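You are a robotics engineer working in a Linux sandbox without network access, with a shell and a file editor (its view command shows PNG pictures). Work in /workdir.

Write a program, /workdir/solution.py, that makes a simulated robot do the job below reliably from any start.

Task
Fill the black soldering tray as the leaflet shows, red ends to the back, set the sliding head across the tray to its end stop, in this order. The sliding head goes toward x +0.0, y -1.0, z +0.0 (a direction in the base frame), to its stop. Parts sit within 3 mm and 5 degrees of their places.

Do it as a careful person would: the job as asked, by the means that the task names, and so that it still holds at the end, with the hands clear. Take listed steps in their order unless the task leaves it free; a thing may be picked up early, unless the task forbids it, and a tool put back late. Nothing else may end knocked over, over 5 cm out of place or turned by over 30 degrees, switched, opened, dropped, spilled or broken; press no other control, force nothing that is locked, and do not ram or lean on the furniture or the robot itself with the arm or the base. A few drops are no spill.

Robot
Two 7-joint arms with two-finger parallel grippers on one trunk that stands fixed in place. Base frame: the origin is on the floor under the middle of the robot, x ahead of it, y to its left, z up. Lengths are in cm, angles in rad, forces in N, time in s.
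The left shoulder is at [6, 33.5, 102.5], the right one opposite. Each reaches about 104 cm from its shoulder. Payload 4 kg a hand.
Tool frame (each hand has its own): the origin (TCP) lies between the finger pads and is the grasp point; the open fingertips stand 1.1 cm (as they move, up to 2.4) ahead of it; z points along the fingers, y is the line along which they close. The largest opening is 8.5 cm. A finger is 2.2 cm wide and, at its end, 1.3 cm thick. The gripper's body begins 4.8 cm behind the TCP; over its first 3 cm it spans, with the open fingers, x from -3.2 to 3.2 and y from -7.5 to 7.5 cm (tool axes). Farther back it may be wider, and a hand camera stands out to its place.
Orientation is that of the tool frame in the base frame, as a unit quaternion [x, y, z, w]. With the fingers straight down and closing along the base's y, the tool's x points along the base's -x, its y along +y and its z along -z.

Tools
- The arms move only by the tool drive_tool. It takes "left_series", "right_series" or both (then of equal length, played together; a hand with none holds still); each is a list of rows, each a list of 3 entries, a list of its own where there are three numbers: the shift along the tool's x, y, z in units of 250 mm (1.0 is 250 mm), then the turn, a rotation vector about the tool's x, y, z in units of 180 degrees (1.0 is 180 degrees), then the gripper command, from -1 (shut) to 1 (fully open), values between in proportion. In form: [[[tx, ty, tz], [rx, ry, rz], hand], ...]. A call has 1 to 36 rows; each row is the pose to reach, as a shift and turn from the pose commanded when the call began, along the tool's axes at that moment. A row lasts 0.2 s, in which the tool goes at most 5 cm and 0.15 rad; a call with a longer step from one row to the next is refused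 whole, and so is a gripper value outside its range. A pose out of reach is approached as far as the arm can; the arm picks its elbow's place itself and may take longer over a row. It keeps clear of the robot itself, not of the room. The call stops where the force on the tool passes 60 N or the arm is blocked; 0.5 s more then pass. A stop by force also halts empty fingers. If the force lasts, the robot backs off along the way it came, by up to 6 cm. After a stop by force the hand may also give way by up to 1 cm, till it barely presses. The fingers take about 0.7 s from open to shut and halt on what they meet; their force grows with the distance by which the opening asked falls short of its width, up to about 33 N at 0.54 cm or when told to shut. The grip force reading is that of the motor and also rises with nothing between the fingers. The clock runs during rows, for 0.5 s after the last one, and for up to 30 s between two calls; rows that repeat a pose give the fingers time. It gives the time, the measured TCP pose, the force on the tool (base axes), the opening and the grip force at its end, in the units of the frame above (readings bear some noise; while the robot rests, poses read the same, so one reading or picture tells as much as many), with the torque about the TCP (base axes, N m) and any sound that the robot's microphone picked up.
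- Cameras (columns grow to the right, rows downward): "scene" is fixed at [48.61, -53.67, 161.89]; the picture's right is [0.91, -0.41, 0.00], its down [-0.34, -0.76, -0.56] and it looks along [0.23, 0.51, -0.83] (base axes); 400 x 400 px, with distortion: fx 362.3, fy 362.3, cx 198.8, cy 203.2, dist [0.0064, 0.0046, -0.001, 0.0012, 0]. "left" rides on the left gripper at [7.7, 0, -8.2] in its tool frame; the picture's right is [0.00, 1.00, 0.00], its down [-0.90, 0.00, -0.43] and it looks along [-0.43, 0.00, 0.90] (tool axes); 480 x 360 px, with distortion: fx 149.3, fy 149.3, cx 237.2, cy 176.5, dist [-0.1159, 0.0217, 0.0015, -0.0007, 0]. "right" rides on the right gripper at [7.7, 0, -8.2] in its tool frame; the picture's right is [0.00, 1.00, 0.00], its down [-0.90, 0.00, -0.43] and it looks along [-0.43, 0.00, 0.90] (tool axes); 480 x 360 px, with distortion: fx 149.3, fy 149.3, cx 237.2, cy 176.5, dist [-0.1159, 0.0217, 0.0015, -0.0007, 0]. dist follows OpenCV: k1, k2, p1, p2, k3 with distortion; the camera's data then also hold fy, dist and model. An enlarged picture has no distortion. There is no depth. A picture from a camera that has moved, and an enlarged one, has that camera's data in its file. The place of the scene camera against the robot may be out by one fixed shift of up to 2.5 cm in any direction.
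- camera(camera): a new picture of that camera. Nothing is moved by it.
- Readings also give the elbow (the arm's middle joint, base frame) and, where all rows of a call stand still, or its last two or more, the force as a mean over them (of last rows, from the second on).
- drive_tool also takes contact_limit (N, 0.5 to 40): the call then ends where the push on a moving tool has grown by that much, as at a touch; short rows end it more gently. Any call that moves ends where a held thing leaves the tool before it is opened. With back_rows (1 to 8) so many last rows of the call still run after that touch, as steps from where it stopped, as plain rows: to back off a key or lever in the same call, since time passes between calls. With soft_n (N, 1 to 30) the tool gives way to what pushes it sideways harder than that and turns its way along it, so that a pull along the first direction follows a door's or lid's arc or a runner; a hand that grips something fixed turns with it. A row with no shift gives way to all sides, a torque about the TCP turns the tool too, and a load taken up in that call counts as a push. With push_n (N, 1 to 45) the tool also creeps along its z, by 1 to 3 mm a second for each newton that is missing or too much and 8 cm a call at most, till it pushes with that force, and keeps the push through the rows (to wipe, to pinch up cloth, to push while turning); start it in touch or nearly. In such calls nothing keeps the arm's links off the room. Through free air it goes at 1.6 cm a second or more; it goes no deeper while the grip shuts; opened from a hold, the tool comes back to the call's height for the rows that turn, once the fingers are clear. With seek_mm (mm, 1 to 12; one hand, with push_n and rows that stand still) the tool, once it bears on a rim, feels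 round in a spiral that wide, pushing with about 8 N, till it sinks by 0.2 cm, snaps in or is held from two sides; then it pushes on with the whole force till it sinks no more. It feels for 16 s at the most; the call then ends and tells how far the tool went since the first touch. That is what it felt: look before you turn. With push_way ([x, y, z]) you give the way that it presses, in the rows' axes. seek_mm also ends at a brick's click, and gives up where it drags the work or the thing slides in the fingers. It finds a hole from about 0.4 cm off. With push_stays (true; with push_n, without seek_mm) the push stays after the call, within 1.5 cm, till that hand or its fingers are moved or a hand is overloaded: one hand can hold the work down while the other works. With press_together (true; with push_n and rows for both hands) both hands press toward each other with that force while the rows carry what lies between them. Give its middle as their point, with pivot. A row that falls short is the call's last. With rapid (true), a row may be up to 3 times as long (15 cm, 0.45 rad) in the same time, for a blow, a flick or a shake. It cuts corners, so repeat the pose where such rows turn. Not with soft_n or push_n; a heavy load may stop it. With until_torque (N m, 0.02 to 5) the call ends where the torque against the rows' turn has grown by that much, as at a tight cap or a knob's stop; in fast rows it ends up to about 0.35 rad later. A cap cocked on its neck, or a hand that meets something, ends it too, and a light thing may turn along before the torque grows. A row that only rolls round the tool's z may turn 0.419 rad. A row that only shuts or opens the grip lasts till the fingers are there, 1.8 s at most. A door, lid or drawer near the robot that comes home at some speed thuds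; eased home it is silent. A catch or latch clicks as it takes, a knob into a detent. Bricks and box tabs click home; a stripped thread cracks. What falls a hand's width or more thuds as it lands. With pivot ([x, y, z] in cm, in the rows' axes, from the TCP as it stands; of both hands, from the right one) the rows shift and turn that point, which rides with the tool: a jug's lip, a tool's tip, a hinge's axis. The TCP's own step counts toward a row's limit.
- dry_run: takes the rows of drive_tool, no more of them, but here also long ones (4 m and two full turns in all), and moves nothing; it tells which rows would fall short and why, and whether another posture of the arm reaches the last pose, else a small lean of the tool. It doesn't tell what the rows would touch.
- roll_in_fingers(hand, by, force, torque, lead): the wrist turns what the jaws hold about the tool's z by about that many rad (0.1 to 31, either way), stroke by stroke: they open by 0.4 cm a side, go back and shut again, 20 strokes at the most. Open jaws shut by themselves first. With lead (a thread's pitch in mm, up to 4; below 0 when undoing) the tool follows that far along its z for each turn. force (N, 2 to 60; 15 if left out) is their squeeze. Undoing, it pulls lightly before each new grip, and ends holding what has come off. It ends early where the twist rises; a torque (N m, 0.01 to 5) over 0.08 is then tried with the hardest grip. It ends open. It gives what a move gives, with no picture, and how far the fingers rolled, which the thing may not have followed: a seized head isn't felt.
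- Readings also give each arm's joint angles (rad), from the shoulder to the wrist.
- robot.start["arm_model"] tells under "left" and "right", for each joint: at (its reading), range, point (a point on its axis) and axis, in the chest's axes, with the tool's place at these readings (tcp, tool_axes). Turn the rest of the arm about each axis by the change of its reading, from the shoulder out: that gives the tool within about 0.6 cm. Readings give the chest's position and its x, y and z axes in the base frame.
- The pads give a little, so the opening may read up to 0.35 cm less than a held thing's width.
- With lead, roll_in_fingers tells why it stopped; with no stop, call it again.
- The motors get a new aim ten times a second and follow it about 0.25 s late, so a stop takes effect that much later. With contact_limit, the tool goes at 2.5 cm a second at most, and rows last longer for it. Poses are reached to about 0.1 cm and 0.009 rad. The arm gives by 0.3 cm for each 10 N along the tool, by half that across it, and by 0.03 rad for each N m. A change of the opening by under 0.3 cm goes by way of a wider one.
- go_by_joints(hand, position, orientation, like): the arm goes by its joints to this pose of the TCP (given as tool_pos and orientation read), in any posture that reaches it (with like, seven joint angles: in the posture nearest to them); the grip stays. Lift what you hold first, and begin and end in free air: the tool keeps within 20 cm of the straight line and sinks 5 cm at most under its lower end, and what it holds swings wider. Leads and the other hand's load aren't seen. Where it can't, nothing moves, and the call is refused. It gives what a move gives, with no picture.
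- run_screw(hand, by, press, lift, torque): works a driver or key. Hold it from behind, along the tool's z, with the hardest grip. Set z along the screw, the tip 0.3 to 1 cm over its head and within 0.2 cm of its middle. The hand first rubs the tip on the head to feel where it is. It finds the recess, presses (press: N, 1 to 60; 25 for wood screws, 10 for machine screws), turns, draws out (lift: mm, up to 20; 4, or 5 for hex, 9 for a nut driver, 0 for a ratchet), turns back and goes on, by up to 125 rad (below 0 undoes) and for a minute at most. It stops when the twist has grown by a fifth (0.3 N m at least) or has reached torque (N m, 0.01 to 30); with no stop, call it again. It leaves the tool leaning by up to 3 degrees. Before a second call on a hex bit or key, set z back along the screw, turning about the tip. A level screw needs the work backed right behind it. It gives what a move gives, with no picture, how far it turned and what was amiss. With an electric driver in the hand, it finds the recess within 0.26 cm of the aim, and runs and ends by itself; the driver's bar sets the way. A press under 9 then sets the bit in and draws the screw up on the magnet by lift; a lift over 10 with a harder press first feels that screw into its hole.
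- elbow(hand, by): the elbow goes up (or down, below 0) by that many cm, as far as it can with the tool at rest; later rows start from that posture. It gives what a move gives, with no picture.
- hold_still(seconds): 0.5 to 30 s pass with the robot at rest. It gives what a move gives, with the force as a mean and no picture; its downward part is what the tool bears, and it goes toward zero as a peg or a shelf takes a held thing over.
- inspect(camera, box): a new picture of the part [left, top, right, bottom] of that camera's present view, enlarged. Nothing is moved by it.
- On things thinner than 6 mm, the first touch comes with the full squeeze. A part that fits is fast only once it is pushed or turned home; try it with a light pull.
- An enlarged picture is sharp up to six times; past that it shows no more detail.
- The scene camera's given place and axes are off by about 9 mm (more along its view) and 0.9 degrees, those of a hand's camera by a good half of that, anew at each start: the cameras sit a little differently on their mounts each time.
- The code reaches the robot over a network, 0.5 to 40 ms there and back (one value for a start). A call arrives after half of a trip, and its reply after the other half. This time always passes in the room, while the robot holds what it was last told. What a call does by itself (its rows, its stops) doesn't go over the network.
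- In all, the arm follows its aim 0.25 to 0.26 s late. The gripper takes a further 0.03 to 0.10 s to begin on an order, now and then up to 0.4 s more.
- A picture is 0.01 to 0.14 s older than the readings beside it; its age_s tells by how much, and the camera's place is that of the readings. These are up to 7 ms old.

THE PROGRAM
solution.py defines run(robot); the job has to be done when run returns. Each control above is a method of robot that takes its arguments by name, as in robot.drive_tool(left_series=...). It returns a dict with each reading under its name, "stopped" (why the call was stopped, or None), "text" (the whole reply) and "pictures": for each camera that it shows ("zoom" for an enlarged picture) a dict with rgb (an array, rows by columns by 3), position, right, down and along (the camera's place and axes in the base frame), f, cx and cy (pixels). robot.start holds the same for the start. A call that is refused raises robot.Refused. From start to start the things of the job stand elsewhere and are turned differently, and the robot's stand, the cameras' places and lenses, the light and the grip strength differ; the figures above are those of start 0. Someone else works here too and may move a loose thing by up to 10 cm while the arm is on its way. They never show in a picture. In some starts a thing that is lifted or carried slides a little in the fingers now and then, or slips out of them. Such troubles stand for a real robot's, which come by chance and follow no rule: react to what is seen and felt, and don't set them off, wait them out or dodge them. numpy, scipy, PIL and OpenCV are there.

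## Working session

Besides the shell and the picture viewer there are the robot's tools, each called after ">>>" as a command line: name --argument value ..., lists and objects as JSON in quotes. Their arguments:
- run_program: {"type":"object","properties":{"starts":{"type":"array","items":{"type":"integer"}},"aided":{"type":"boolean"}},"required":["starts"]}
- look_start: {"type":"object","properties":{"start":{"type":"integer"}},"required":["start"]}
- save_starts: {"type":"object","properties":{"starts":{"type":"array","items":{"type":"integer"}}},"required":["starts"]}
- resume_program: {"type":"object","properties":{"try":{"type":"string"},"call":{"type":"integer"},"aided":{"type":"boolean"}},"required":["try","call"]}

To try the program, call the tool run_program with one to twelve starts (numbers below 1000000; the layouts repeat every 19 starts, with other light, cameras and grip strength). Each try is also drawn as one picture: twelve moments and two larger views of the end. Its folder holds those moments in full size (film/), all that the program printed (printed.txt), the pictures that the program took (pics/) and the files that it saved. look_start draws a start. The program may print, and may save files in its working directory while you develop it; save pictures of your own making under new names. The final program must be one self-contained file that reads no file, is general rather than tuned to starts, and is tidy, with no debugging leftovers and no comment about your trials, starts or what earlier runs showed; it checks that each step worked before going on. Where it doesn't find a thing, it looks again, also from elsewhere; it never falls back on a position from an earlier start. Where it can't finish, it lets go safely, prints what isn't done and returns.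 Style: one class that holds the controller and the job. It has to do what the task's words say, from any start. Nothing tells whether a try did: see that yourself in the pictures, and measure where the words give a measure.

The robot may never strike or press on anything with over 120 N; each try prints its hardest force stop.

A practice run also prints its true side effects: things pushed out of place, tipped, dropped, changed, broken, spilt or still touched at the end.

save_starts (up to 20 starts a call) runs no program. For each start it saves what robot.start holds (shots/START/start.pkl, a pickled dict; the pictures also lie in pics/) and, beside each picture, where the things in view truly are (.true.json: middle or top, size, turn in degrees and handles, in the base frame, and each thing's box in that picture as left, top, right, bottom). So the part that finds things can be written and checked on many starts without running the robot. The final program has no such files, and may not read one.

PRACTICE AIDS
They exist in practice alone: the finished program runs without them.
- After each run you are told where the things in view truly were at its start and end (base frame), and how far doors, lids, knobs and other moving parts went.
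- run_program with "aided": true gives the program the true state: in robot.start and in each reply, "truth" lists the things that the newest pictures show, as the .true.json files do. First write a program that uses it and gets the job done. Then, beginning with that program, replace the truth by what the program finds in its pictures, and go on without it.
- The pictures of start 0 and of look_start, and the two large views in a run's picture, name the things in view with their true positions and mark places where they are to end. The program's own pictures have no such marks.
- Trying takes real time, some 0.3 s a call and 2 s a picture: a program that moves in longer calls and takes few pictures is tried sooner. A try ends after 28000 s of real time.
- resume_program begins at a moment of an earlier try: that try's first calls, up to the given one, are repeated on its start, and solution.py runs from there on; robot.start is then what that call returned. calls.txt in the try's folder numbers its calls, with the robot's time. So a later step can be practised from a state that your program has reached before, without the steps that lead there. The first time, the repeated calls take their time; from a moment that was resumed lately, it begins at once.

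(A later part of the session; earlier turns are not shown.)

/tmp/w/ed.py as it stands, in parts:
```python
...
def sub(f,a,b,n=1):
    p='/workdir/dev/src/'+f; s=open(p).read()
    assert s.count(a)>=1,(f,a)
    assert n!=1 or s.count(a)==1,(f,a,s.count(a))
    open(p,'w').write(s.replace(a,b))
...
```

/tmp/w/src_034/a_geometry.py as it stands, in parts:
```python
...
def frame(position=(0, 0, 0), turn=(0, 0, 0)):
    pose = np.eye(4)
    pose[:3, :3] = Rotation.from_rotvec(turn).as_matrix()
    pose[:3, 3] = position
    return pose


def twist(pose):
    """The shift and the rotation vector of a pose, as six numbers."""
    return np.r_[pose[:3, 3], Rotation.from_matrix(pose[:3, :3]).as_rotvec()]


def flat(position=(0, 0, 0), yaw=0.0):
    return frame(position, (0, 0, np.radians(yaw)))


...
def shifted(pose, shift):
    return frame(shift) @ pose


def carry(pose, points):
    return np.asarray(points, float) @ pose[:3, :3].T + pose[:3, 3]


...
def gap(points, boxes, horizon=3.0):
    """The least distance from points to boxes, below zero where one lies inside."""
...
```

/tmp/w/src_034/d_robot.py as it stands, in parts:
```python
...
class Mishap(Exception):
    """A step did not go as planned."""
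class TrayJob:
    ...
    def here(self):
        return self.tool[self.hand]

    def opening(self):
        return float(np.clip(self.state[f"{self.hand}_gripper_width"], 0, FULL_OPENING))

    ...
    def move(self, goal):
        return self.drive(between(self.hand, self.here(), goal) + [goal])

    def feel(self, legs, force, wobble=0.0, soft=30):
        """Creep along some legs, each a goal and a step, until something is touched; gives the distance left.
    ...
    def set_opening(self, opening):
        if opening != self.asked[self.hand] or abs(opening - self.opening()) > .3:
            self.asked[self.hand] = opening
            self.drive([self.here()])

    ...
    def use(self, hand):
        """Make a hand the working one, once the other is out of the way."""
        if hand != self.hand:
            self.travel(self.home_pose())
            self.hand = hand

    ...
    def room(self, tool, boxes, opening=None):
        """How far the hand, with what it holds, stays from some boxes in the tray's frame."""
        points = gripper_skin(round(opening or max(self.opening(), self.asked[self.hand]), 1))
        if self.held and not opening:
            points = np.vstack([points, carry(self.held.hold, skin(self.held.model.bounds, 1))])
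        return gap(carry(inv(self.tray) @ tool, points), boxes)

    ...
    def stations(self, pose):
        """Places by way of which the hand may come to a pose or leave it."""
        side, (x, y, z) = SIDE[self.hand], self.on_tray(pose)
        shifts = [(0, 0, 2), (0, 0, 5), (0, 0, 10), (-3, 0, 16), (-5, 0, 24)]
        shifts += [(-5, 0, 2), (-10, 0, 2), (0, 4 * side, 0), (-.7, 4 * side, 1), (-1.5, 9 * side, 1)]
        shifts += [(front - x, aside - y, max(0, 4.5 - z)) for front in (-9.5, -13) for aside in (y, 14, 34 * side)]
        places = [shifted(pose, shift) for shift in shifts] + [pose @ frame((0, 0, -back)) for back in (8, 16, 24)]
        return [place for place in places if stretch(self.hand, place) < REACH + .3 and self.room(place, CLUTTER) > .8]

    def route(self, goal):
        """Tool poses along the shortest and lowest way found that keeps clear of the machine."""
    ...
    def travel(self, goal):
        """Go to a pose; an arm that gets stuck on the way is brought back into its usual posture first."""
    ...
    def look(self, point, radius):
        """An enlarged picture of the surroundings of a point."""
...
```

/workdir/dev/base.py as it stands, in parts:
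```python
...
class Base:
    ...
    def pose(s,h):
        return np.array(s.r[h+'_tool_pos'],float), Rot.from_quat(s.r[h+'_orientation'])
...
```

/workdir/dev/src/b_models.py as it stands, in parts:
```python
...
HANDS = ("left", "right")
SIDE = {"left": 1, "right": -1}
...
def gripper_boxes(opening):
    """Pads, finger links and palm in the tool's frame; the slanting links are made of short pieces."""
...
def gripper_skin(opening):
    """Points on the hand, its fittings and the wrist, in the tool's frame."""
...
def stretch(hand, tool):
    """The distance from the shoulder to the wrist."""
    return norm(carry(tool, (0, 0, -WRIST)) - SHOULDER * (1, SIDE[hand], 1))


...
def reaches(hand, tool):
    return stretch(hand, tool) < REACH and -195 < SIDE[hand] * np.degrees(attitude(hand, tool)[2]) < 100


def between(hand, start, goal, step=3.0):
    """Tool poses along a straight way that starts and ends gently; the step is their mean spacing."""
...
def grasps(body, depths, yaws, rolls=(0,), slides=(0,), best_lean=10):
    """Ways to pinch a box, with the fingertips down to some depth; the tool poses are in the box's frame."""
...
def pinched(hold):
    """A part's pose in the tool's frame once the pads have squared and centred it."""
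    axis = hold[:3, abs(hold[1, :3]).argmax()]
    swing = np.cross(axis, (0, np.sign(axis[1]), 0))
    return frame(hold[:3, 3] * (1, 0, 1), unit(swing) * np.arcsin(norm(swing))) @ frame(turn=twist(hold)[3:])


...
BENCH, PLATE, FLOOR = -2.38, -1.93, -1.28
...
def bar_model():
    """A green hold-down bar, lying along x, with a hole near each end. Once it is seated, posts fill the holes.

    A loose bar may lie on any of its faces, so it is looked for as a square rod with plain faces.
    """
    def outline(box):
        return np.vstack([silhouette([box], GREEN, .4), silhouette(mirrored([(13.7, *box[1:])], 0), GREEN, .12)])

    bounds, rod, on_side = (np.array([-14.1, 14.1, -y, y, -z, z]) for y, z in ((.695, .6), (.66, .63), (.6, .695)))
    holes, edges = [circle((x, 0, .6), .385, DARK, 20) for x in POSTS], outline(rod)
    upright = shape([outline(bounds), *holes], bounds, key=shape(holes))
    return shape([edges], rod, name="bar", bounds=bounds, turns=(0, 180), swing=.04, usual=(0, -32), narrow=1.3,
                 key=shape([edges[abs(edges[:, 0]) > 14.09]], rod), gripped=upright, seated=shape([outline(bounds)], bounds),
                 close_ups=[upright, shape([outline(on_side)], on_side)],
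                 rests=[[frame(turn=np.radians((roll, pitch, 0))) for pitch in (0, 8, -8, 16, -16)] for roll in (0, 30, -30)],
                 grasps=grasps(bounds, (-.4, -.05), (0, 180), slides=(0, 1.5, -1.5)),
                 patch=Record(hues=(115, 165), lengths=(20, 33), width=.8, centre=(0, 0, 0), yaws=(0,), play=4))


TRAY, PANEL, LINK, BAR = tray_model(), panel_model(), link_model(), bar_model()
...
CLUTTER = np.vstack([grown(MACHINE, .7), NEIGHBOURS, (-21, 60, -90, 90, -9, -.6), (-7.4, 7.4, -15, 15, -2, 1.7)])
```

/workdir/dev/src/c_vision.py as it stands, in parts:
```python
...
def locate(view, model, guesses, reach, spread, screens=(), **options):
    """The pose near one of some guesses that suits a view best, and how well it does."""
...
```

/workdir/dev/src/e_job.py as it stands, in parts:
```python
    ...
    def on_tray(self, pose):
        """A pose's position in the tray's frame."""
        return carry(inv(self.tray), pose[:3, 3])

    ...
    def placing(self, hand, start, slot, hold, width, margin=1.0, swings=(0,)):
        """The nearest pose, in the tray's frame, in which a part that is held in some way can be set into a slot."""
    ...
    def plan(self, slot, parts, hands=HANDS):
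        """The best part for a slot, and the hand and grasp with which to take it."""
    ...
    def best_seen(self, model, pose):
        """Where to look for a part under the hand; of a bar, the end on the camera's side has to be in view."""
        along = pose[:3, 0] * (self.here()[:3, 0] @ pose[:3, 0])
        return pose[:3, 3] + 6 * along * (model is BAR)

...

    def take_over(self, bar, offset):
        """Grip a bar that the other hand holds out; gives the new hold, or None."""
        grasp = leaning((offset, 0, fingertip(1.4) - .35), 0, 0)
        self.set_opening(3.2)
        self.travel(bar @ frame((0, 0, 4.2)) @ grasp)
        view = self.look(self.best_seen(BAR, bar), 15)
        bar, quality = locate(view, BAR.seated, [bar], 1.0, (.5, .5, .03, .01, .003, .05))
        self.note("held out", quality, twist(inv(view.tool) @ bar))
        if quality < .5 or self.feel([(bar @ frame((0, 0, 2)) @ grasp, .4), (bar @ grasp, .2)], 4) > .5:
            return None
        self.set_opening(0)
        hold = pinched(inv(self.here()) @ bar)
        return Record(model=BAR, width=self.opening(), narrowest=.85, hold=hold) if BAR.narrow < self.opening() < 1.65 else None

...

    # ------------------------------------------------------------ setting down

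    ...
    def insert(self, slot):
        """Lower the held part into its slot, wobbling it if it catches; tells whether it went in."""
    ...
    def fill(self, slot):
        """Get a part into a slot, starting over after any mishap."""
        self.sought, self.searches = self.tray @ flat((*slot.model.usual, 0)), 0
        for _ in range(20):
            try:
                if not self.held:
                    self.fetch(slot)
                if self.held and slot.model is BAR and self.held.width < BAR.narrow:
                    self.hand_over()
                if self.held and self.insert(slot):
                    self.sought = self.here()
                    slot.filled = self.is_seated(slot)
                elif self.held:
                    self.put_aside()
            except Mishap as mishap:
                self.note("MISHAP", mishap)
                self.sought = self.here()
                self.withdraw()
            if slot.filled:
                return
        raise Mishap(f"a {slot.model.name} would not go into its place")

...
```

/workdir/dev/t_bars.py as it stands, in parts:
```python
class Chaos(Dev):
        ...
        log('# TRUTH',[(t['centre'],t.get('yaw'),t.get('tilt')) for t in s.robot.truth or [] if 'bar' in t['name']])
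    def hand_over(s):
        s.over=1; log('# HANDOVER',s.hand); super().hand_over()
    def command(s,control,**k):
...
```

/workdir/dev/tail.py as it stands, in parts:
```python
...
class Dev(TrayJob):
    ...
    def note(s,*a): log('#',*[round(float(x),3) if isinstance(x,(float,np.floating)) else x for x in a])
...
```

```bash
cd /workdir/dev/src; cat > /tmp/w/e53.py <<'EOF'
import sys; sys.path.insert(0,'/tmp/w')
from ed import *
between('e_job.py', '    def take_over(', '    # ------------------------------------------------------------ setting down', '''    def take_over(self, bar, giver, slot):
        """Grip a bar beside the hand that holds it out, in a way that suits a slot; gives the new hold, or None."""
        def cost(grasp):
            tool = bar @ grasp.tool
            apart = gap(carry(inv(giver) @ tool, gripper_skin(3.2)), gripper_boxes(3.2))
            suits = self.placing(self.hand, tool, slot, inv(grasp.tool), grasp.width, 2) is not None
            return grasp.cost + 20 * (not suits) + 100 * (apart < 1.8 or not reaches(self.hand, tool))

        grasp = min(BAR.handovers, key=cost).tool
        self.set_opening(3.2)
        self.travel(bar @ shifted(grasp, self.ABOVE))
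        view = self.look(self.best_seen(BAR, bar), 15)
        bar, quality = locate(view, BAR.seated, [bar], 1.0, (.5, .5, .03, .01, .003, .05))
        self.note("held out", quality, twist(inv(view.tool) @ bar), twist(grasp))
        if quality < .5 or self.feel([(bar @ shifted(grasp, (0, 0, 2)), .4), (bar @ grasp, .2)], 4) > .5:
            return None
        self.set_opening(0)
        if not BAR.narrow < self.opening() < 1.65:
            return None
        return Record(model=BAR, width=self.opening(), narrowest=.85, hold=pinched(inv(self.here()) @ bar))

    def hand_over(self, slot):
        """A bar that feels narrow is held by its holed faces; pass it to the other hand, a quarter turn round."""
        giver, taker = HANDS[::SIDE[self.hand]]
        given, taken = self.held, None
        hold, roll = given.hold @ flat(yaw=180 * (given.hold[0, 0] < 0)), SIDE[giver] * np.pi / 4
        self.travel(self.tray @ frame((-4, -6, 4.8), (-roll, 0, 0)) @ inv(hold))
        try:
            self.hand, self.held = taker, None
            taken = self.take_over(self.tool[giver] @ hold @ frame(turn=(2 * roll, 0, 0)), self.tool[giver], slot)
        finally:
            self.hand, keeper = (giver, taker) if taken else (taker, giver)
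            self.set_opening(3.2)
            self.move(self.here() @ frame((0, 0, -6)))
            self.use(keeper)
            self.held = taken or given
        if not taken:
            raise Mishap("the other hand did not get hold of a bar")

''')
sub('e_job.py','self.hand_over()','self.hand_over(slot)')
sub('b_models.py','''slides=(0, 1.5, -1.5)),
''','''slides=(0, 1.5, -1.5)),
                 handovers=grasps(bounds, (-.35,), (0,), slides=(6, -6, 7.5, -7.5, 9, -9)),
''')
sub('d_robot.py','for aside in (y, 14, 34 * side)]','for aside in (y, 14, 34 * side, 42 * side)]')
EOF
python3 /tmp/w/e53.py; cd /workdir; sed -i 's/def hand_over(s):/def hand_over(s,slot):/; s/super().hand_over()/super().hand_over(slot)/' dev/t_bars.py
cat > /tmp/w/b6.py <<'EOF'
exec(open('/workdir/dev/lib.py').read())
def job():
    st={f'{h}_tool_pos':[46,35*SIDE[h],105] for h in HANDS}|{f'{h}_orientation':[1,0,0,0] for h in HANDS}|{f'{h}_gripper_width':1.4 for h in HANDS}|{'pictures':{h:None for h in HANDS}}
    j=TrayJob(Record(start=st)); j.tray=flat((70.5,-2,76.38)); j.asked={h:0 for h in HANDS}
    for s in j.slots[:12]: s.filled=True
    return j
def A(a):
    giver,lean,k=a; j=job(); taker='left' if giver=='right' else 'right'; slot=j.slots[k]
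    g=min([g for g in BAR.grasps if g.tool[0,0]>0],key=lambda g:abs(np.degrees(np.arcsin(g.tool[0,2]))-lean)+g.cost/100)
    hold=inv(g.tool); roll=SIDE[giver]*np.pi/4; T=j.tray@frame((-4,-6,4.8),(-roll,0,0))@inv(hold); bar=T@hold@frame(turn=(2*roll,0,0)); j.hand=taker
    def cost(grasp):
        tool=bar@grasp.tool; apart=gap(carry(inv(T)@tool,gripper_skin(3.2)),gripper_boxes(3.2))
        suits=j.placing(taker,tool,slot,inv(grasp.tool),grasp.width,2) is not None
        return grasp.cost+20*(not suits)+100*(apart<1.8 or not reaches(taker,tool))
    t0=time.process_time(); b=min(BAR.handovers,key=cost)
    return f'{giver} lean {lean} slot {k}: stretch {stretch(giver,T):.0f} room {j.room(T,CLUTTER):.1f} cost {cost(b):.1f} slide {b.tool[0,3]:.1f} lean {np.degrees(np.arcsin(b.tool[0,2])):.0f} t {time.process_time()-t0:.1f}'
def B(a):
    x,y,yw,k=a; j=job(); slot=j.slots[k]; part=Record(model=BAR,pose=j.tray@flat((x,y,BENCH+.6),yw),examined=False); j.loose=[part]
    p=j.plan(slot,[part])
    if not p: return f'{a} no plan'
    j.hand=p.hand; j.tool[p.hand]=shifted(part.pose@p.grasp.tool,p.way); j.held=Record(model=BAR,hold=inv(p.grasp.tool),width=1.4)
    t=j.placing(p.hand,j.here(),slot,j.held.hold,1.4)
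    if t is None: return f'{a} no placing'
    t0=time.process_time()
    try: R=j.route(shifted(j.tray@t@inv(j.held.hold),j.ABOVE))
    except Mishap as e: return f'{a} {e}'
    P=np.array([j.on_tray(r) for r in R]); return f'{a} ok minx {P[:,0].min():.0f} maxz {P[:,2].max():.0f} t {time.process_time()-t0:.1f}'
from multiprocessing import Pool
with Pool(2) as p:
    print('\n'.join(p.map(A,list(product(HANDS,(-40,-15,10,30,50),(12,13))))))
    print('\n'.join(p.map(B,list(product((5,-6),(34,41),(0,-30),(12,))))))
EOF
python3 /tmp/w/b6.py
```

```text
left lean -40 slot 12: stretch 85 room -2.3 cost 19.7 slide -6.2 lean 10 t 2.2
left lean -40 slot 13: stretch 85 room -2.3 cost 19.7 slide -6.2 lean 10 t 2.4
left lean -15 slot 12: stretch 71 room 1.8 cost 19.7 slide -6.2 lean 10 t 2.0
left lean -15 slot 13: stretch 71 room 1.8 cost 19.7 slide -6.2 lean 10 t 2.6
left lean 10 slot 12: stretch 58 room 1.8 cost 19.7 slide -6.2 lean 10 t 1.9
left lean 10 slot 13: stretch 58 room 1.8 cost 19.7 slide 5.6 lean 10 t 2.5
left lean 30 slot 12: stretch 49 room 1.8 cost 20.3 slide 6.1 lean -5 t 1.9
left lean 30 slot 13: stretch 49 room 1.8 cost 19.7 slide 5.6 lean 10 t 2.4
left lean 50 slot 12: stretch 45 room 1.8 cost 20.3 slide 6.1 lean -5 t 1.8
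left lean 50 slot 13: stretch 45 room 1.8 cost 19.7 slide 5.6 lean 10 t 2.4
right lean -40 slot 12: stretch 82 room -2.3 cost 19.7 slide -6.2 lean 10 t 1.5
right lean -40 slot 13: stretch 82 room -2.3 cost 19.7 slide -6.2 lean 10 t 2.1
right lean -15 slot 12: stretch 69 room 1.8 cost 19.7 slide -6.2 lean 10 t 1.5
right lean -15 slot 13: stretch 69 room 1.8 cost 19.7 slide -6.2 lean 10 t 2.1
right lean 10 slot 12: stretch 55 room 1.8 cost 19.7 slide -6.2 lean 10 t 1.6
right lean 10 slot 13: stretch 55 room 1.8 cost 19.7 slide 5.6 lean 10 t 2.2
right lean 30 slot 12: stretch 45 room 1.8 cost 24.2 slide -7.7 lean 10 t 1.6
right lean 30 slot 13: stretch 45 room 1.8 cost 19.7 slide 5.6 lean 10 t 2.2
right lean 50 slot 12: stretch 38 room 1.8 cost 25.3 slide 5.8 lean 30 t 1.5
right lean 50 slot 13: stretch 38 room 1.8 cost 19.7 slide 5.6 lean 10 t 2.1
(5, 34, 0, 12) ok minx -10 maxz 7 t 4.8
(5, 34, -30, 12) ok minx -10 maxz 7 t 3.0
(5, 41, 0, 12) ok minx -10 maxz 7 t 3.7
(5, 41, -30, 12) ok minx -10 maxz 7 t 2.8
(-6, 34, 0, 12) ok minx -13 maxz 7 t 4.7
(-6, 34, -30, 12) ok minx -10 maxz 7 t 3.4
(-6, 41, 0, 12) ok minx -13 maxz 7 t 4.1
(-6, 41, -30, 12) ok minx -10 maxz 7 t 4.7
```

```bash
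cd /workdir; ls; wc -l dev/src/*; cat dev/build.sh
```

```text
__pycache__
dev
pics
runs
shots
solution.py
start0
   98 dev/src/a_geometry.py
  334 dev/src/b_models.py
  225 dev/src/c_vision.py
  275 dev/src/d_robot.py
  552 dev/src/e_job.py
    4 dev/src/z_run.py
 1488 total
#!/bin/bash
# build.sh [test file]: with a test file, appends the logging tail
cd /workdir
if [ -n "$1" ]; then cat dev/src/[a-y]_*.py dev/tail.py dev/$1 > solution.py; else cat dev/src/*.py > solution.py; fi
python3 -m py_compile solution.py && wc -l solution.py
```

```bash
cd /workdir/dev; cat src/a_geometry.py src/b_models.py
```

```text
"""Fill the soldering tray as the leaflet shows, then slide the head to its end stop.

Lengths are in cm, poses are 4x4 matrices, and a box is [x0, x1, y0, y1, z0, z1].
Things are measured by fitting models of their edges to the hand cameras' pictures.
"""
from functools import cache
from heapq import heappop, heappush
from itertools import islice, product
from types import SimpleNamespace as Record

import cv2
import numpy as np
from numpy.linalg import inv, norm
from scipy.optimize import least_squares
from scipy.spatial.transform import Rotation


# ---------------------------------------------------------------- geometry

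def frame(position=(0, 0, 0), turn=(0, 0, 0)):
    pose = np.eye(4)
    pose[:3, :3] = Rotation.from_rotvec(turn).as_matrix()
    pose[:3, 3] = position
    return pose


def twist(pose):
    """The shift and the rotation vector of a pose, as six numbers."""
    return np.r_[pose[:3, 3], Rotation.from_matrix(pose[:3, :3]).as_rotvec()]


def flat(position=(0, 0, 0), yaw=0.0):
    return frame(position, (0, 0, np.radians(yaw)))


def leaning(position, yaw, lean):
    """A tool pose whose fingers lean from straight down toward the camera's side."""
    return flat(position, yaw) @ frame(turn=(0, -np.radians(lean), 0)) @ frame(turn=(np.pi, 0, 0))


def shifted(pose, shift):
    return frame(shift) @ pose


def carry(pose, points):
    return np.asarray(points, float) @ pose[:3, :3].T + pose[:3, 3]


def unit(vectors):
    return vectors / (norm(vectors, axis=-1, keepdims=True) + 1e-12)


def distance(a, b):
    return norm(a[:3, 3] - b[:3, 3])


def angle(a, b):
    return np.degrees(norm(twist(inv(a) @ b)[3:]))


def heading(pose):
    return np.degrees(np.arctan2(pose[1, 0], pose[0, 0]))


def mirrored(boxes, axis):
    boxes = np.array(boxes, float)
    other = boxes.copy()
    other[:, [2 * axis, 2 * axis + 1]] = -boxes[:, [2 * axis + 1, 2 * axis]]
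    return np.vstack([boxes, other])


def grown(boxes, margin):
    return boxes + np.tile((-margin, margin), 3)


def crosses(start, ends, boxes):
    """Which of the lines from one start to many ends pass through a box."""
    way = (ends - start)[:, None] + 1e-9
    a, b = (boxes[:, 0::2] - start) / way, (boxes[:, 1::2] - start) / way
    return (np.minimum(a, b).max(2).clip(min=0) < np.maximum(a, b).min(2).clip(max=1)).any(1)


def gap(points, boxes, horizon=3.0):
    """The least distance from points to boxes, below zero where one lies inside."""
    near = ((boxes[:, 0::2] < points.max(0) + horizon) & (boxes[:, 1::2] > points.min(0) - horizon)).all(1)
    if not near.any():
        return horizon
    out = np.maximum(boxes[near, 0::2] - points[:, None], points[:, None] - boxes[near, 1::2])
    return min(horizon, (norm(out.clip(min=0), axis=2) + out.max(2).clip(max=0)).min())


def skin(box, step):
    """Points spread over the faces of a box."""
    axes = [np.linspace(a, b, max(1, int(np.ceil((b - a) / step))) + (b > a)) for a, b in zip(box[0::2], box[1::2])]
    points = np.array(list(product(*axes)))
    return points[(np.isclose(points, box[0::2]) | np.isclose(points, box[1::2])).any(1)]


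# ---------------------------------------------------------------- the gripper

HANDS = ("left", "right")
SIDE = {"left": 1, "right": -1}
SHOULDER, WRIST, REACH = np.array([6, 33.5, 102.5]), 30.95, 72.9
FULL_OPENING = 8.5
ROLLS = (0, 10, -10, 17, -17, 24, -24)
MOUNT = frame((7.7, 0, -8.2), (0, -np.arctan2(.43, .9), 0)) @ flat(yaw=90)


def fingertip(opening):
    """How far the fingertips stand ahead of the TCP."""
    return np.sqrt(33.05 - (opening / 2 - .57) ** 2) - 3.3


def gripper_boxes(opening):
    """Pads, finger links and palm in the tool's frame; the slanting links are made of short pieces."""
    y, z = opening / 2, fingertip(opening)
    half = [(-1.1, 1.1, y, y + .8, z - 3.75, z), (-.8, .8, y, y + 1.3, z - 3.75, z - .45),
            (-1.5, 1.5, y, y + 1.4, z - 5, z - 3.6), (-.7, .7, y, y + 3.15, z - 5.7, z - 4.2),
            (-1.5, 1.5, 0, 2, -7.1, -4.8)]
    for y, z in np.linspace((1.27, -7.5), (y + .7, z - 4.2), 7)[1:-1]:
        half.append((-1.9, 1.9, y - .65, y + .65, z - .5, z + .45))
    return mirrored(half, 1)


@cache
def gripper_skin(opening):
    """Points on the hand, its fittings and the wrist, in the tool's frame."""
    turns = np.arange(28) * np.pi / 14
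    sections = [(2.1, 2.9, -5.8), (2.7, 3.7, -6.8), (3.2, 4.25, -7.8), (3.5, 4.25, -9)]
    sections += [(3.85, 3.85, z) for z in range(-10, -23, -1)] + [(4.7, 4.7, z) for z in range(-23, -38, -2)]
    rings = [np.c_[x * np.cos(turns), y * np.sin(turns), z + 0 * turns] for x, y, z in sections]
    fittings = [(6.5, 9.8, -1.4, 1.4, -11.7, -8.2), (3.8, 6.5, -.6, .6, -12.6, -10.4),
                (3.5, 8, -4.6, 4.6, -16.6, -14.2), (-5.4, -3, -1.5, 1.5, -12, -8.2)]
    return np.vstack(rings + [skin(box, .75) for box in gripper_boxes(opening)] + [skin(box, 1.2) for box in fittings])


def stretch(hand, tool):
    """The distance from the shoulder to the wrist."""
    return norm(carry(tool, (0, 0, -WRIST)) - SHOULDER * (1, SIDE[hand], 1))


def attitude(hand, tool):
    """A tool's lean, as a level rotation vector, and its yaw, counted the way that this wrist can turn."""
    lean = np.cross((0, 0, -1), tool[:3, 2])
    lean = unit(lean) * np.arctan2(norm(lean), -tool[2, 2])
    ahead = frame(turn=-lean)[:3, :3] @ tool[:3, 0]
    middle = -SIDE[hand] * np.radians(50)
    yaw = (np.arctan2(ahead[1], ahead[0]) - middle + np.pi) % (2 * np.pi) - np.pi + middle
    return np.r_[lean[:2], yaw]


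def reaches(hand, tool):
    return stretch(hand, tool) < REACH and -195 < SIDE[hand] * np.degrees(attitude(hand, tool)[2]) < 100


def between(hand, start, goal, step=3.0):
    """Tool poses along a straight way that starts and ends gently; the step is their mean spacing."""
    a, b = (np.r_[pose[:3, 3], attitude(hand, pose)] for pose in (start, goal))
    count = int(max(norm((b - a)[:3]) / step, (norm((b - a)[3:5]) + abs(b[5] - a[5])) / .09)) + 1
    shares = np.arange(1, count + 1) / count
    stations = a + (b - a) * (shares ** 2 * (3 - 2 * shares))[:, None]
    return [frame(s[:3], (s[3], s[4], 0)) @ leaning((0, 0, 0), np.degrees(s[5]), 0) for s in stations]


def grasps(body, depths, yaws, rolls=(0,), slides=(0,), best_lean=10):
    """Ways to pinch a box, with the fingertips down to some depth; the tool poses are in the box's frame."""
    corners, face, ways = skin(body, np.inf), skin((-1.1, 1.1, 0, 0, -2.4, 0), .1), []
    for yaw, roll, lean in product(yaws, rolls, range(-50, 51, 5)):
        turn = flat(yaw=yaw) @ frame(turn=(np.radians(roll), 0, 0)) @ leaning((0, 0, 0), 0, lean)
        axis = turn[:3, 1]
        width, span = 2 * body[2 * abs(axis[:2]).argmax() + 1], np.ptp(corners @ axis)
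        opening = round(span + (.7 if roll else 1.2), 1)
        pad = carry(turn, face + (0, 0, fingertip(span)))
        for depth, slide in product(depths, slides):
            rise = depth - pad[:, 2].min() + max(0, abs(axis[2]) * (opening / 2 + .8) - .2)
            pads = [pad + side * axis * width / 2 + (0, 0, rise) for side in (1, -1)]
            touching = [(pad[:, 2] > body[4]) & (pad[:, 2] < body[5]) for pad in pads]
            if max(pad[:, 2].min() for pad in pads) < body[5] - .25:
                x, y, _ = np.mean([pad[touch].mean(0) for pad, touch in zip(pads, touching)], 0) - slide * turn[:3, 0]
                bite = min(-face[touch, 2].mean() for touch in touching) + .1
                cost = .8 / bite + abs(lean - best_lean) / 20 + abs(roll) / 4 + abs((yaw + 45) % 90 - 45) / 10 + 3 * abs(slide)
                ways.append(Record(tool=shifted(turn, (-x, -y, rise)), width=width, opening=opening, bite=bite,
                                   up=np.array([0, 0, 1]), cost=cost))
    return ways


def is_tumbled(part):
    return part.model is LINK and part.pose[2, 2] < .96


def footing(link, yaw=0.0):
    """A level frame under a link, given in the link's own frame, and the link's corners in that level frame."""
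    corners = np.vstack([skin(box, np.inf) for box in LINK.boxes])
    level = inv(link.pose) @ flat((*link.pose[:2, 3], carry(link.pose, corners)[:, 2].min()), yaw)
    return level, carry(inv(level), corners)


def sweeps(link):
    """Ways to set one finger of the wide-open hand behind a link, to sweep it out of a corner."""
    level, ways = footing(link)[0], []
    for yaw, lean, side in product(range(0, 360, 10), range(10, 51, 2), (1, -1)):
        turn = leaning((0, 0, 0), yaw, lean)
        x, y, _ = carry(turn, (-.6, side * (FULL_OPENING / 2 - 1 - .3 * is_tumbled(link)), fingertip(FULL_OPENING) - .3))
        tool = level @ shifted(turn, (-x, -y, .17 - carry(turn, (-1.1, 0, fingertip(FULL_OPENING)))[2]))
        ways.append(Record(tool=tool, width=None, opening=FULL_OPENING, bite=.35, up=level[:3, 2],
                           cost=8 + lean / 20 + 22 * is_tumbled(link), sweep=-2.7 * side * tool[:3, 1]))
    return ways


def square_grasps(link):
    """Ways to pinch a link that has fallen over, by its ends or, clear of its feet, by its walls."""
    yaws, ways = [a + b for a in (0, 180) for b in (0, 12, -12, 24, -24)], []
    for axis, half in ((0, .7), (1, .42)):
        x, y, z = link.pose[:3, axis]
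        if abs(z) > .45 or axis == 1 and link.pose[2, 2] < -.6:
            continue
        level, corners = footing(link, np.degrees(np.arctan2(-x, y)))
        for grasp in grasps((-.7, .7, -half, half, 0, corners[:, 2].max()), (.2,), yaws, ROLLS, best_lean=0):
            tool = level @ grasp.tool
            pad = carry(tool, [(x, 0, fingertip(2 * half) - back) for x, back in product((1.1, -1.1), (0, 1.5))])
            lift = max(0, -.5 - pad[:, 2].min()) * axis
            if lift < .8:
                grasp.tool, grasp.up, grasp.cost = shifted(tool, (0, 0, lift)), level[:3, 2], 2 + grasp.cost
                grasp.opening = round(grasp.opening + .9 * axis, 1)
                ways.append(grasp)
    return ways


def rough_grasps(link):
    """Ways to pinch a link that has fallen over from any side, however it will then sit in the fingers."""
    ways = []
    for yaw in range(0, 180, 15):
        level, corners = footing(link, yaw)
        low, high = corners.min(0), corners.max(0)
        half, middle = (high - low) / 2, (high + low) / 2 * (1, 1, 0)
        for grasp in grasps((-half[0], half[0], -half[1], half[1], 0, high[2]), (.2, .65), (0, 180), best_lean=0):
            grasp.tool, grasp.up, grasp.cost = level @ shifted(grasp.tool, middle), level[:3, 2], 4 * half[1] + 3 + grasp.cost
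            ways.append(grasp)
    return ways


def ways_to_take(part):
    """The grasps that may suit a part as it lies, the best first."""
    ways = part.model.grasps + (sweeps(part) if part.model is LINK else [])
    ways += square_grasps(part) + rough_grasps(part) if is_tumbled(part) else []
    return sorted(ways, key=lambda grasp: grasp.cost)


def set_down(place, model, hold, width):
    """How to leave a held part at a place: the tool's pose, and the tilt and the fall that the hand cannot spare it."""
    tool = place @ inv(hold)
    excess = max(0, np.arccos(np.clip(-tool[2, 2], -1, 1)) - np.radians(50 if tool[2, 0] > 0 else 30))
    tool = frame(place[:3, 3], unit(np.cross(tool[:3, 2], (0, 0, -1))) * excess) @ frame(-place[:3, 3]) @ tool
    lowest = carry(tool @ hold, skin(model.bounds, np.inf))[:, 2].min()
    fall = max(0, lowest - carry(tool, gripper_skin(round(width, 1)))[:, 2].min())
    return shifted(tool, (0, 0, place[2, 3] + model.bounds[4] - lowest + fall)), np.degrees(excess), fall


def crowding(room):
    """What it costs to grasp with so little room."""
    return 8 * max(0, .9 - room) + 25 * max(0, .2 - room)


def pinched(hold):
    """A part's pose in the tool's frame once the pads have squared and centred it."""
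    axis = hold[:3, abs(hold[1, :3]).argmax()]
    swing = np.cross(axis, (0, np.sign(axis[1]), 0))
    return frame(hold[:3, 3] * (1, 0, 1), unit(swing) * np.arcsin(norm(swing))) @ frame(turn=twist(hold)[3:])


# ---------------------------------------------------------------- edge models
# An edge sample is [point, tangent, face normal, colour, outline]. The colour (weights of log RGB)
# is stronger on the tangent's left. An outline counts only where it is seen against the background.

LIGHT, DARK = (1 / 3, 1 / 3, 1 / 3), (-1 / 3, -1 / 3, -1 / 3)
RED, GREEN, BLUE, COPPER, GOLD = (1, -1, 0), (-.5, 1, -.5), (-1, 0, 1), (.4, .8, -1.2), (0, 1, 0)


def segment(a, b, normal, colour, step, outline=False):
    a, b = np.array(a, float), np.array(b, float)
    count = max(1, round(norm(b - a) / step))
    return np.array([[*(a + (b - a) * (k + .5) / count), *unit(b - a), *normal, *colour, outline] for k in range(count)])


def polygon(corners, colour, step, outline=False):
    following = np.roll(corners, -1, 0)
    normal = unit(np.cross(corners, following).sum(0))
    return np.vstack([segment(a, b, normal, colour, step, outline) for a, b in zip(corners, following)])


def rectangle(x0, x1, y0, y1, z, colour, step, outline=False):
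    return polygon([(x0, y0, z), (x1, y0, z), (x1, y1, z), (x0, y1, z)], colour, step, outline)


def circle(centre, radius, colour, count=12):
    turns = np.arange(count) * 2 * np.pi / count
    ring = np.c_[np.cos(turns), np.sin(turns), 0 * turns] * radius / np.cos(np.pi / count)
    return polygon(centre + ring, colour, np.inf)


def bore(low, high, radius, colour):
    """The outlines of a hole along z through a plate."""
    samples = []
    for z, side in ((high, 1), (low, -1)):
        for sample in circle((0, 0, z), radius, colour, 20):
            point, tangent, normal = sample[:3], -side * sample[3:6], side * sample[6:9]
            samples += [np.r_[point, tangent, normal, colour, 1], np.r_[point, -tangent, np.cross(tangent, normal), colour, 1]]
    return np.array(samples)


def silhouette(boxes, colour, step):
    """The outlines of all faces of some boxes."""
    faces = []
    for box, axis, side in product(boxes, range(3), (0, 1)):
        ring = [(side, 0, 0), (side, 1, 0), (side, 1, 1), (side, 0, 1)][::1 if side else -1]
        corners = [[box[2 * k + end] for k, end in enumerate(np.roll(corner, axis))] for corner in ring]
        faces.append(polygon(corners, colour, step, True))
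    return np.vstack(faces)


def shape(edges, boxes=(), **more):
    optional = {"key": None, "gripped": None, "seated": None, "close_ups": None, "least_facing": .35}
    return Record(edges=np.vstack(edges), boxes=np.reshape(boxes, (-1, 6)), **optional | more)


def pads_model(opening):
    """The outlines of the finger pads as the hand's camera sees them, about the point between the fingertips."""
    edges = []
    for side in (1, -1):
        inner, outer = side * opening / 2, side * (opening / 2 + .65)
        lines = [((.55, inner, 0), (-.55, inner, 0)), ((-1.1, inner, -.6), (-1.1, inner, -3)),
                 ((1, outer - side * .1, -.23), (1, inner + side * .1, -.23)), ((1.1, outer, -1.1), (1.1, outer, -.6))]
        edges += [segment(*line[::side], (.7, 0, -.7), DARK, .08) for line in lines]
    return shape(edges)


# ---------------------------------------------------------------- the machine and its parts
# The tray's frame has its origin in the tray's middle, level with the tops of the fences.
# A part has a coloured patch by which it is noticed, and a key feature that tells it from look-alikes.

COLUMNS, ROWS, POSTS = (9.3, 3.1, -3.1, -9.3), (3.16, -3.16), (13.1, -13.1)
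BENCH, PLATE, FLOOR = -2.38, -1.93, -1.28


def tilts(*angles):
    """For each of some angles, the turns that tilt a thing by so much to every side."""
    ways = [np.array([np.cos(a), np.sin(a), 0]) for a in np.arange(8) * np.pi / 4]
    return [[frame(turn=np.radians(tilt) * way) for way in ways[:8 if tilt % 180 else 1]] for tilt in angles]


def tray_model():
    quarter = [(0, .2, 0, 1.86), (0, 1.2, 1.86, 2.26), (5.12, 6.52, 1.86, 2.26), (6.12, 6.52, 0, 1.86)]
    column = mirrored(mirrored([(*piece, -1.5, 0) for piece in quarter], 0), 1)
    fences = np.vstack([column + (0, 0, y, y, 0, 0) for y in COLUMNS])
    rim = mirrored(mirrored([(6.9, 7.39, 0, 14.98, -2, -.36), (0, 7.39, 14.5, 14.98, -2, -.36)], 0), 1)
    pins = [box for y in COLUMNS for box in ((-.2, .2, y - .7, y + .7, 0, .85), (-.18, .18, y - .18, y + .18, 0, 1.65))]
    posts = [(x - .3, x + .3, y - .3, y + .3, -.2, 1.65) for x, y in product(ROWS, POSTS)]
    edges = [rectangle(*box[:4], 0, LIGHT, .35, True) for box in fences]
    edges += [circle((x, y, -.245), .595, LIGHT) for x, y in product(ROWS, POSTS)]
    border = [rectangle(-7.39, 7.39, -14.98, 14.98, -.36, DARK, .8, True)]
    border += [rectangle(6.9, 7.39, y - 1.88, y + 1.88, -.36, RED, .6) for y in COLUMNS]
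    return shape(edges + border, np.vstack([fences, rim, pins, posts]), border=shape(border),
                 slab=(-7.39, 7.39, -14.98, 14.98, -2, -.36))


def panel_model():
    """A solar panel, with its red end toward +x."""
    bounds = np.array([-2.9, 2.9, -1.8, 1.8, -.15, .15])
    band, cell = rectangle(2.11, 2.88, -1.79, 1.79, .16, RED, .3), rectangle(-2.01, 2.1, -1.59, 1.59, .16, BLUE, .4)
    tabs = [rectangle(x - .24, x + .24, -.66, .66, .16, GOLD, .17) for x in (2.5, -2.5)]
    return shape([band, cell, *tabs], bounds, name="panel", bounds=bounds, turns=(0,), swing=.08, key=shape([band], least_facing=.6),
                 patch=Record(hues=(-15, 13), lengths=(2.4, 4.6), width=.3, centre=(2.5, 0, .15), yaws=(90, -90), play=0),
                 grasps=grasps(bounds, (-.8, -.45, -.13), (0, 180, 90, -90), slides=(0, .7, -.7)),
                 rests=tilts(0, 15, 30), usual=(-14, 8))


def link_model():
    """A copper link: a bridge on two feet, with its channel along x. Between the fingers, its hole is not dark."""
    sides = mirrored([(-.69, .69, .28, .415, -.69, .56), (-.69, .69, .28, .935, -.69, -.6)], 1)
    boxes = np.vstack([(-.69, .69, -.415, .415, .55, .64), sides])
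    pierced = mirrored(mirrored([(.29, .69, 0, .415, .55, .64), (0, .69, .275, .415, .55, .64)], 0), 1)
    outline, hole = silhouette(boxes, COPPER, .15), circle((0, 0, .68), .268, DARK, 20)
    rim = silhouette(boxes, COPPER, .1)
    rim = rim[(rim[:, 2] > .5) | (abs(rim[:, 0]) > .45) & (abs(rim[:, 1]) > .3)]
    yaws = [a + b for a in range(0, 360, 90) for b in range(-30, 31, 10)]
    upright = grasps((-.7, .7, -.42, .42, -.7, .7), (-.45,), yaws, ROLLS, slides=(0, .5), best_lean=30)
    return shape([outline, hole], boxes, name="link", turns=(0, 180), swing=.05, key=shape([hole], least_facing=.6),
                 seated=shape([outline, hole], boxes),
                 gripped=shape([rim, bore(.55, .68, .268, COPPER)], np.vstack([pierced, sides])),
                 bounds=np.array([-.7, .7, -.95, .95, -.7, .7]),
                 patch=Record(hues=(12, 37), lengths=(1.1, 3.4), width=.85, centre=(0, 0, 0), yaws=range(0, 180, 10), play=0),
                 grasps=upright, rests=tilts(0, 180, 113, 90, 23, 45, 68, 135, 157), usual=(5, 33))


def bar_model():
    """A green hold-down bar, lying along x, with a hole near each end. Once it is seated, posts fill the holes.

    A loose bar may lie on any of its faces, so it is looked for as a square rod with plain faces.
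    """
    def outline(box):
        return np.vstack([silhouette([box], GREEN, .4), silhouette(mirrored([(13.7, *box[1:])], 0), GREEN, .12)])

    bounds, rod, on_side = (np.array([-14.1, 14.1, -y, y, -z, z]) for y, z in ((.695, .6), (.66, .63), (.6, .695)))
    holes, edges = [circle((x, 0, .6), .385, DARK, 20) for x in POSTS], outline(rod)
    upright = shape([outline(bounds), *holes], bounds, key=shape(holes))
    return shape([edges], rod, name="bar", bounds=bounds, turns=(0, 180), swing=.04, usual=(0, -32), narrow=1.3,
                 key=shape([edges[abs(edges[:, 0]) > 14.09]], rod), gripped=upright, seated=shape([outline(bounds)], bounds),
                 close_ups=[upright, shape([outline(on_side)], on_side)],
                 rests=[[frame(turn=np.radians((roll, pitch, 0))) for pitch in (0, 8, -8, 16, -16)] for roll in (0, 30, -30)],
                 grasps=grasps(bounds, (-.4, -.05), (0, 180), slides=(0, 1.5, -1.5)),
                 handovers=grasps(bounds, (-.35,), (0,), slides=(6, -6, 7.5, -7.5, 9, -9)),
                 patch=Record(hues=(115, 165), lengths=(20, 33), width=.8, centre=(0, 0, 0), yaws=(0,), play=4))


TRAY, PANEL, LINK, BAR = tray_model(), panel_model(), link_model(), bar_model()

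# The rail with its stops, the sliding head at the start of its way, and the leaflet's corner behind them.
HEAD_START, HEAD_STOP = 23, -18
RAIL = np.array([(10, 13, -24, 27.5, -2.1, 3.6), (10.2, 12.8, -24, -21.6, 3, 5.1), (10.2, 12.8, 25.6, 26.9, 3, 5.1)])
SPOOL = [(10.15 - 2.55 * np.cos(a), 10.15 + 2.55 * np.cos(a), 21.4, 24.6, 8.6, 11.2 + 2.55 * np.sin(a + .2))
         for a in np.arange(8) * .2]
HEAD = np.array([(9.2, 13.7, 20.5, 25.5, 1.3, 4.7), (10.1, 12.8, 21.7, 24.3, 4.7, 8.6), (0, 12.8, 21.7, 24.3, 7, 8.6),
                 (9.5, 10.7, 21.1, 24.9, 7.4, 11.9), (-1.9, 7.1, 21.1, 24.9, 7.1, 11.7), (-1.5, 4.5, 20, 25.5, 1.6, 9),
                 (-1.5, 1.5, 21.5, 24.5, 11.5, 17), (-2, 2, 21, 25, 17, 18.1), *SPOOL])
MACHINE = np.vstack([RAIL, HEAD, (21, 60, -26, 14, -2, 25)])
FIXTURES = np.vstack([MACHINE, TRAY.boxes])
GROUND = np.array([(-90, 90, -90, 90, -9, BENCH), (-7.8, 13.5, -23.2, 28.3, -9, PLATE), (-7.4, 7.4, -15, 15, -9, FLOOR)])
# The piece of the rack, with its two ribs, under a panel that lies on it.
RACK = np.array([(-3.4, 3.4, -3.4, 3.4, -2, -1.1), *mirrored([(1.6, 2.1, -3.4, 3.4, -2, -.15)], 0)])
# What stands at the sides of the bench, and all that a travelling hand keeps clear of.
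NEIGHBOURS = np.array([(-13, -3, -60, -44, -2, 5), (-21, 60, -90, -53, -2, 14), (-21, 60, 49, 90, -2, -.6)])
CLUTTER = np.vstack([grown(MACHINE, .7), NEIGHBOURS, (-21, 60, -90, 90, -9, -.6), (-7.4, 7.4, -15, 15, -2, 1.7)])
```

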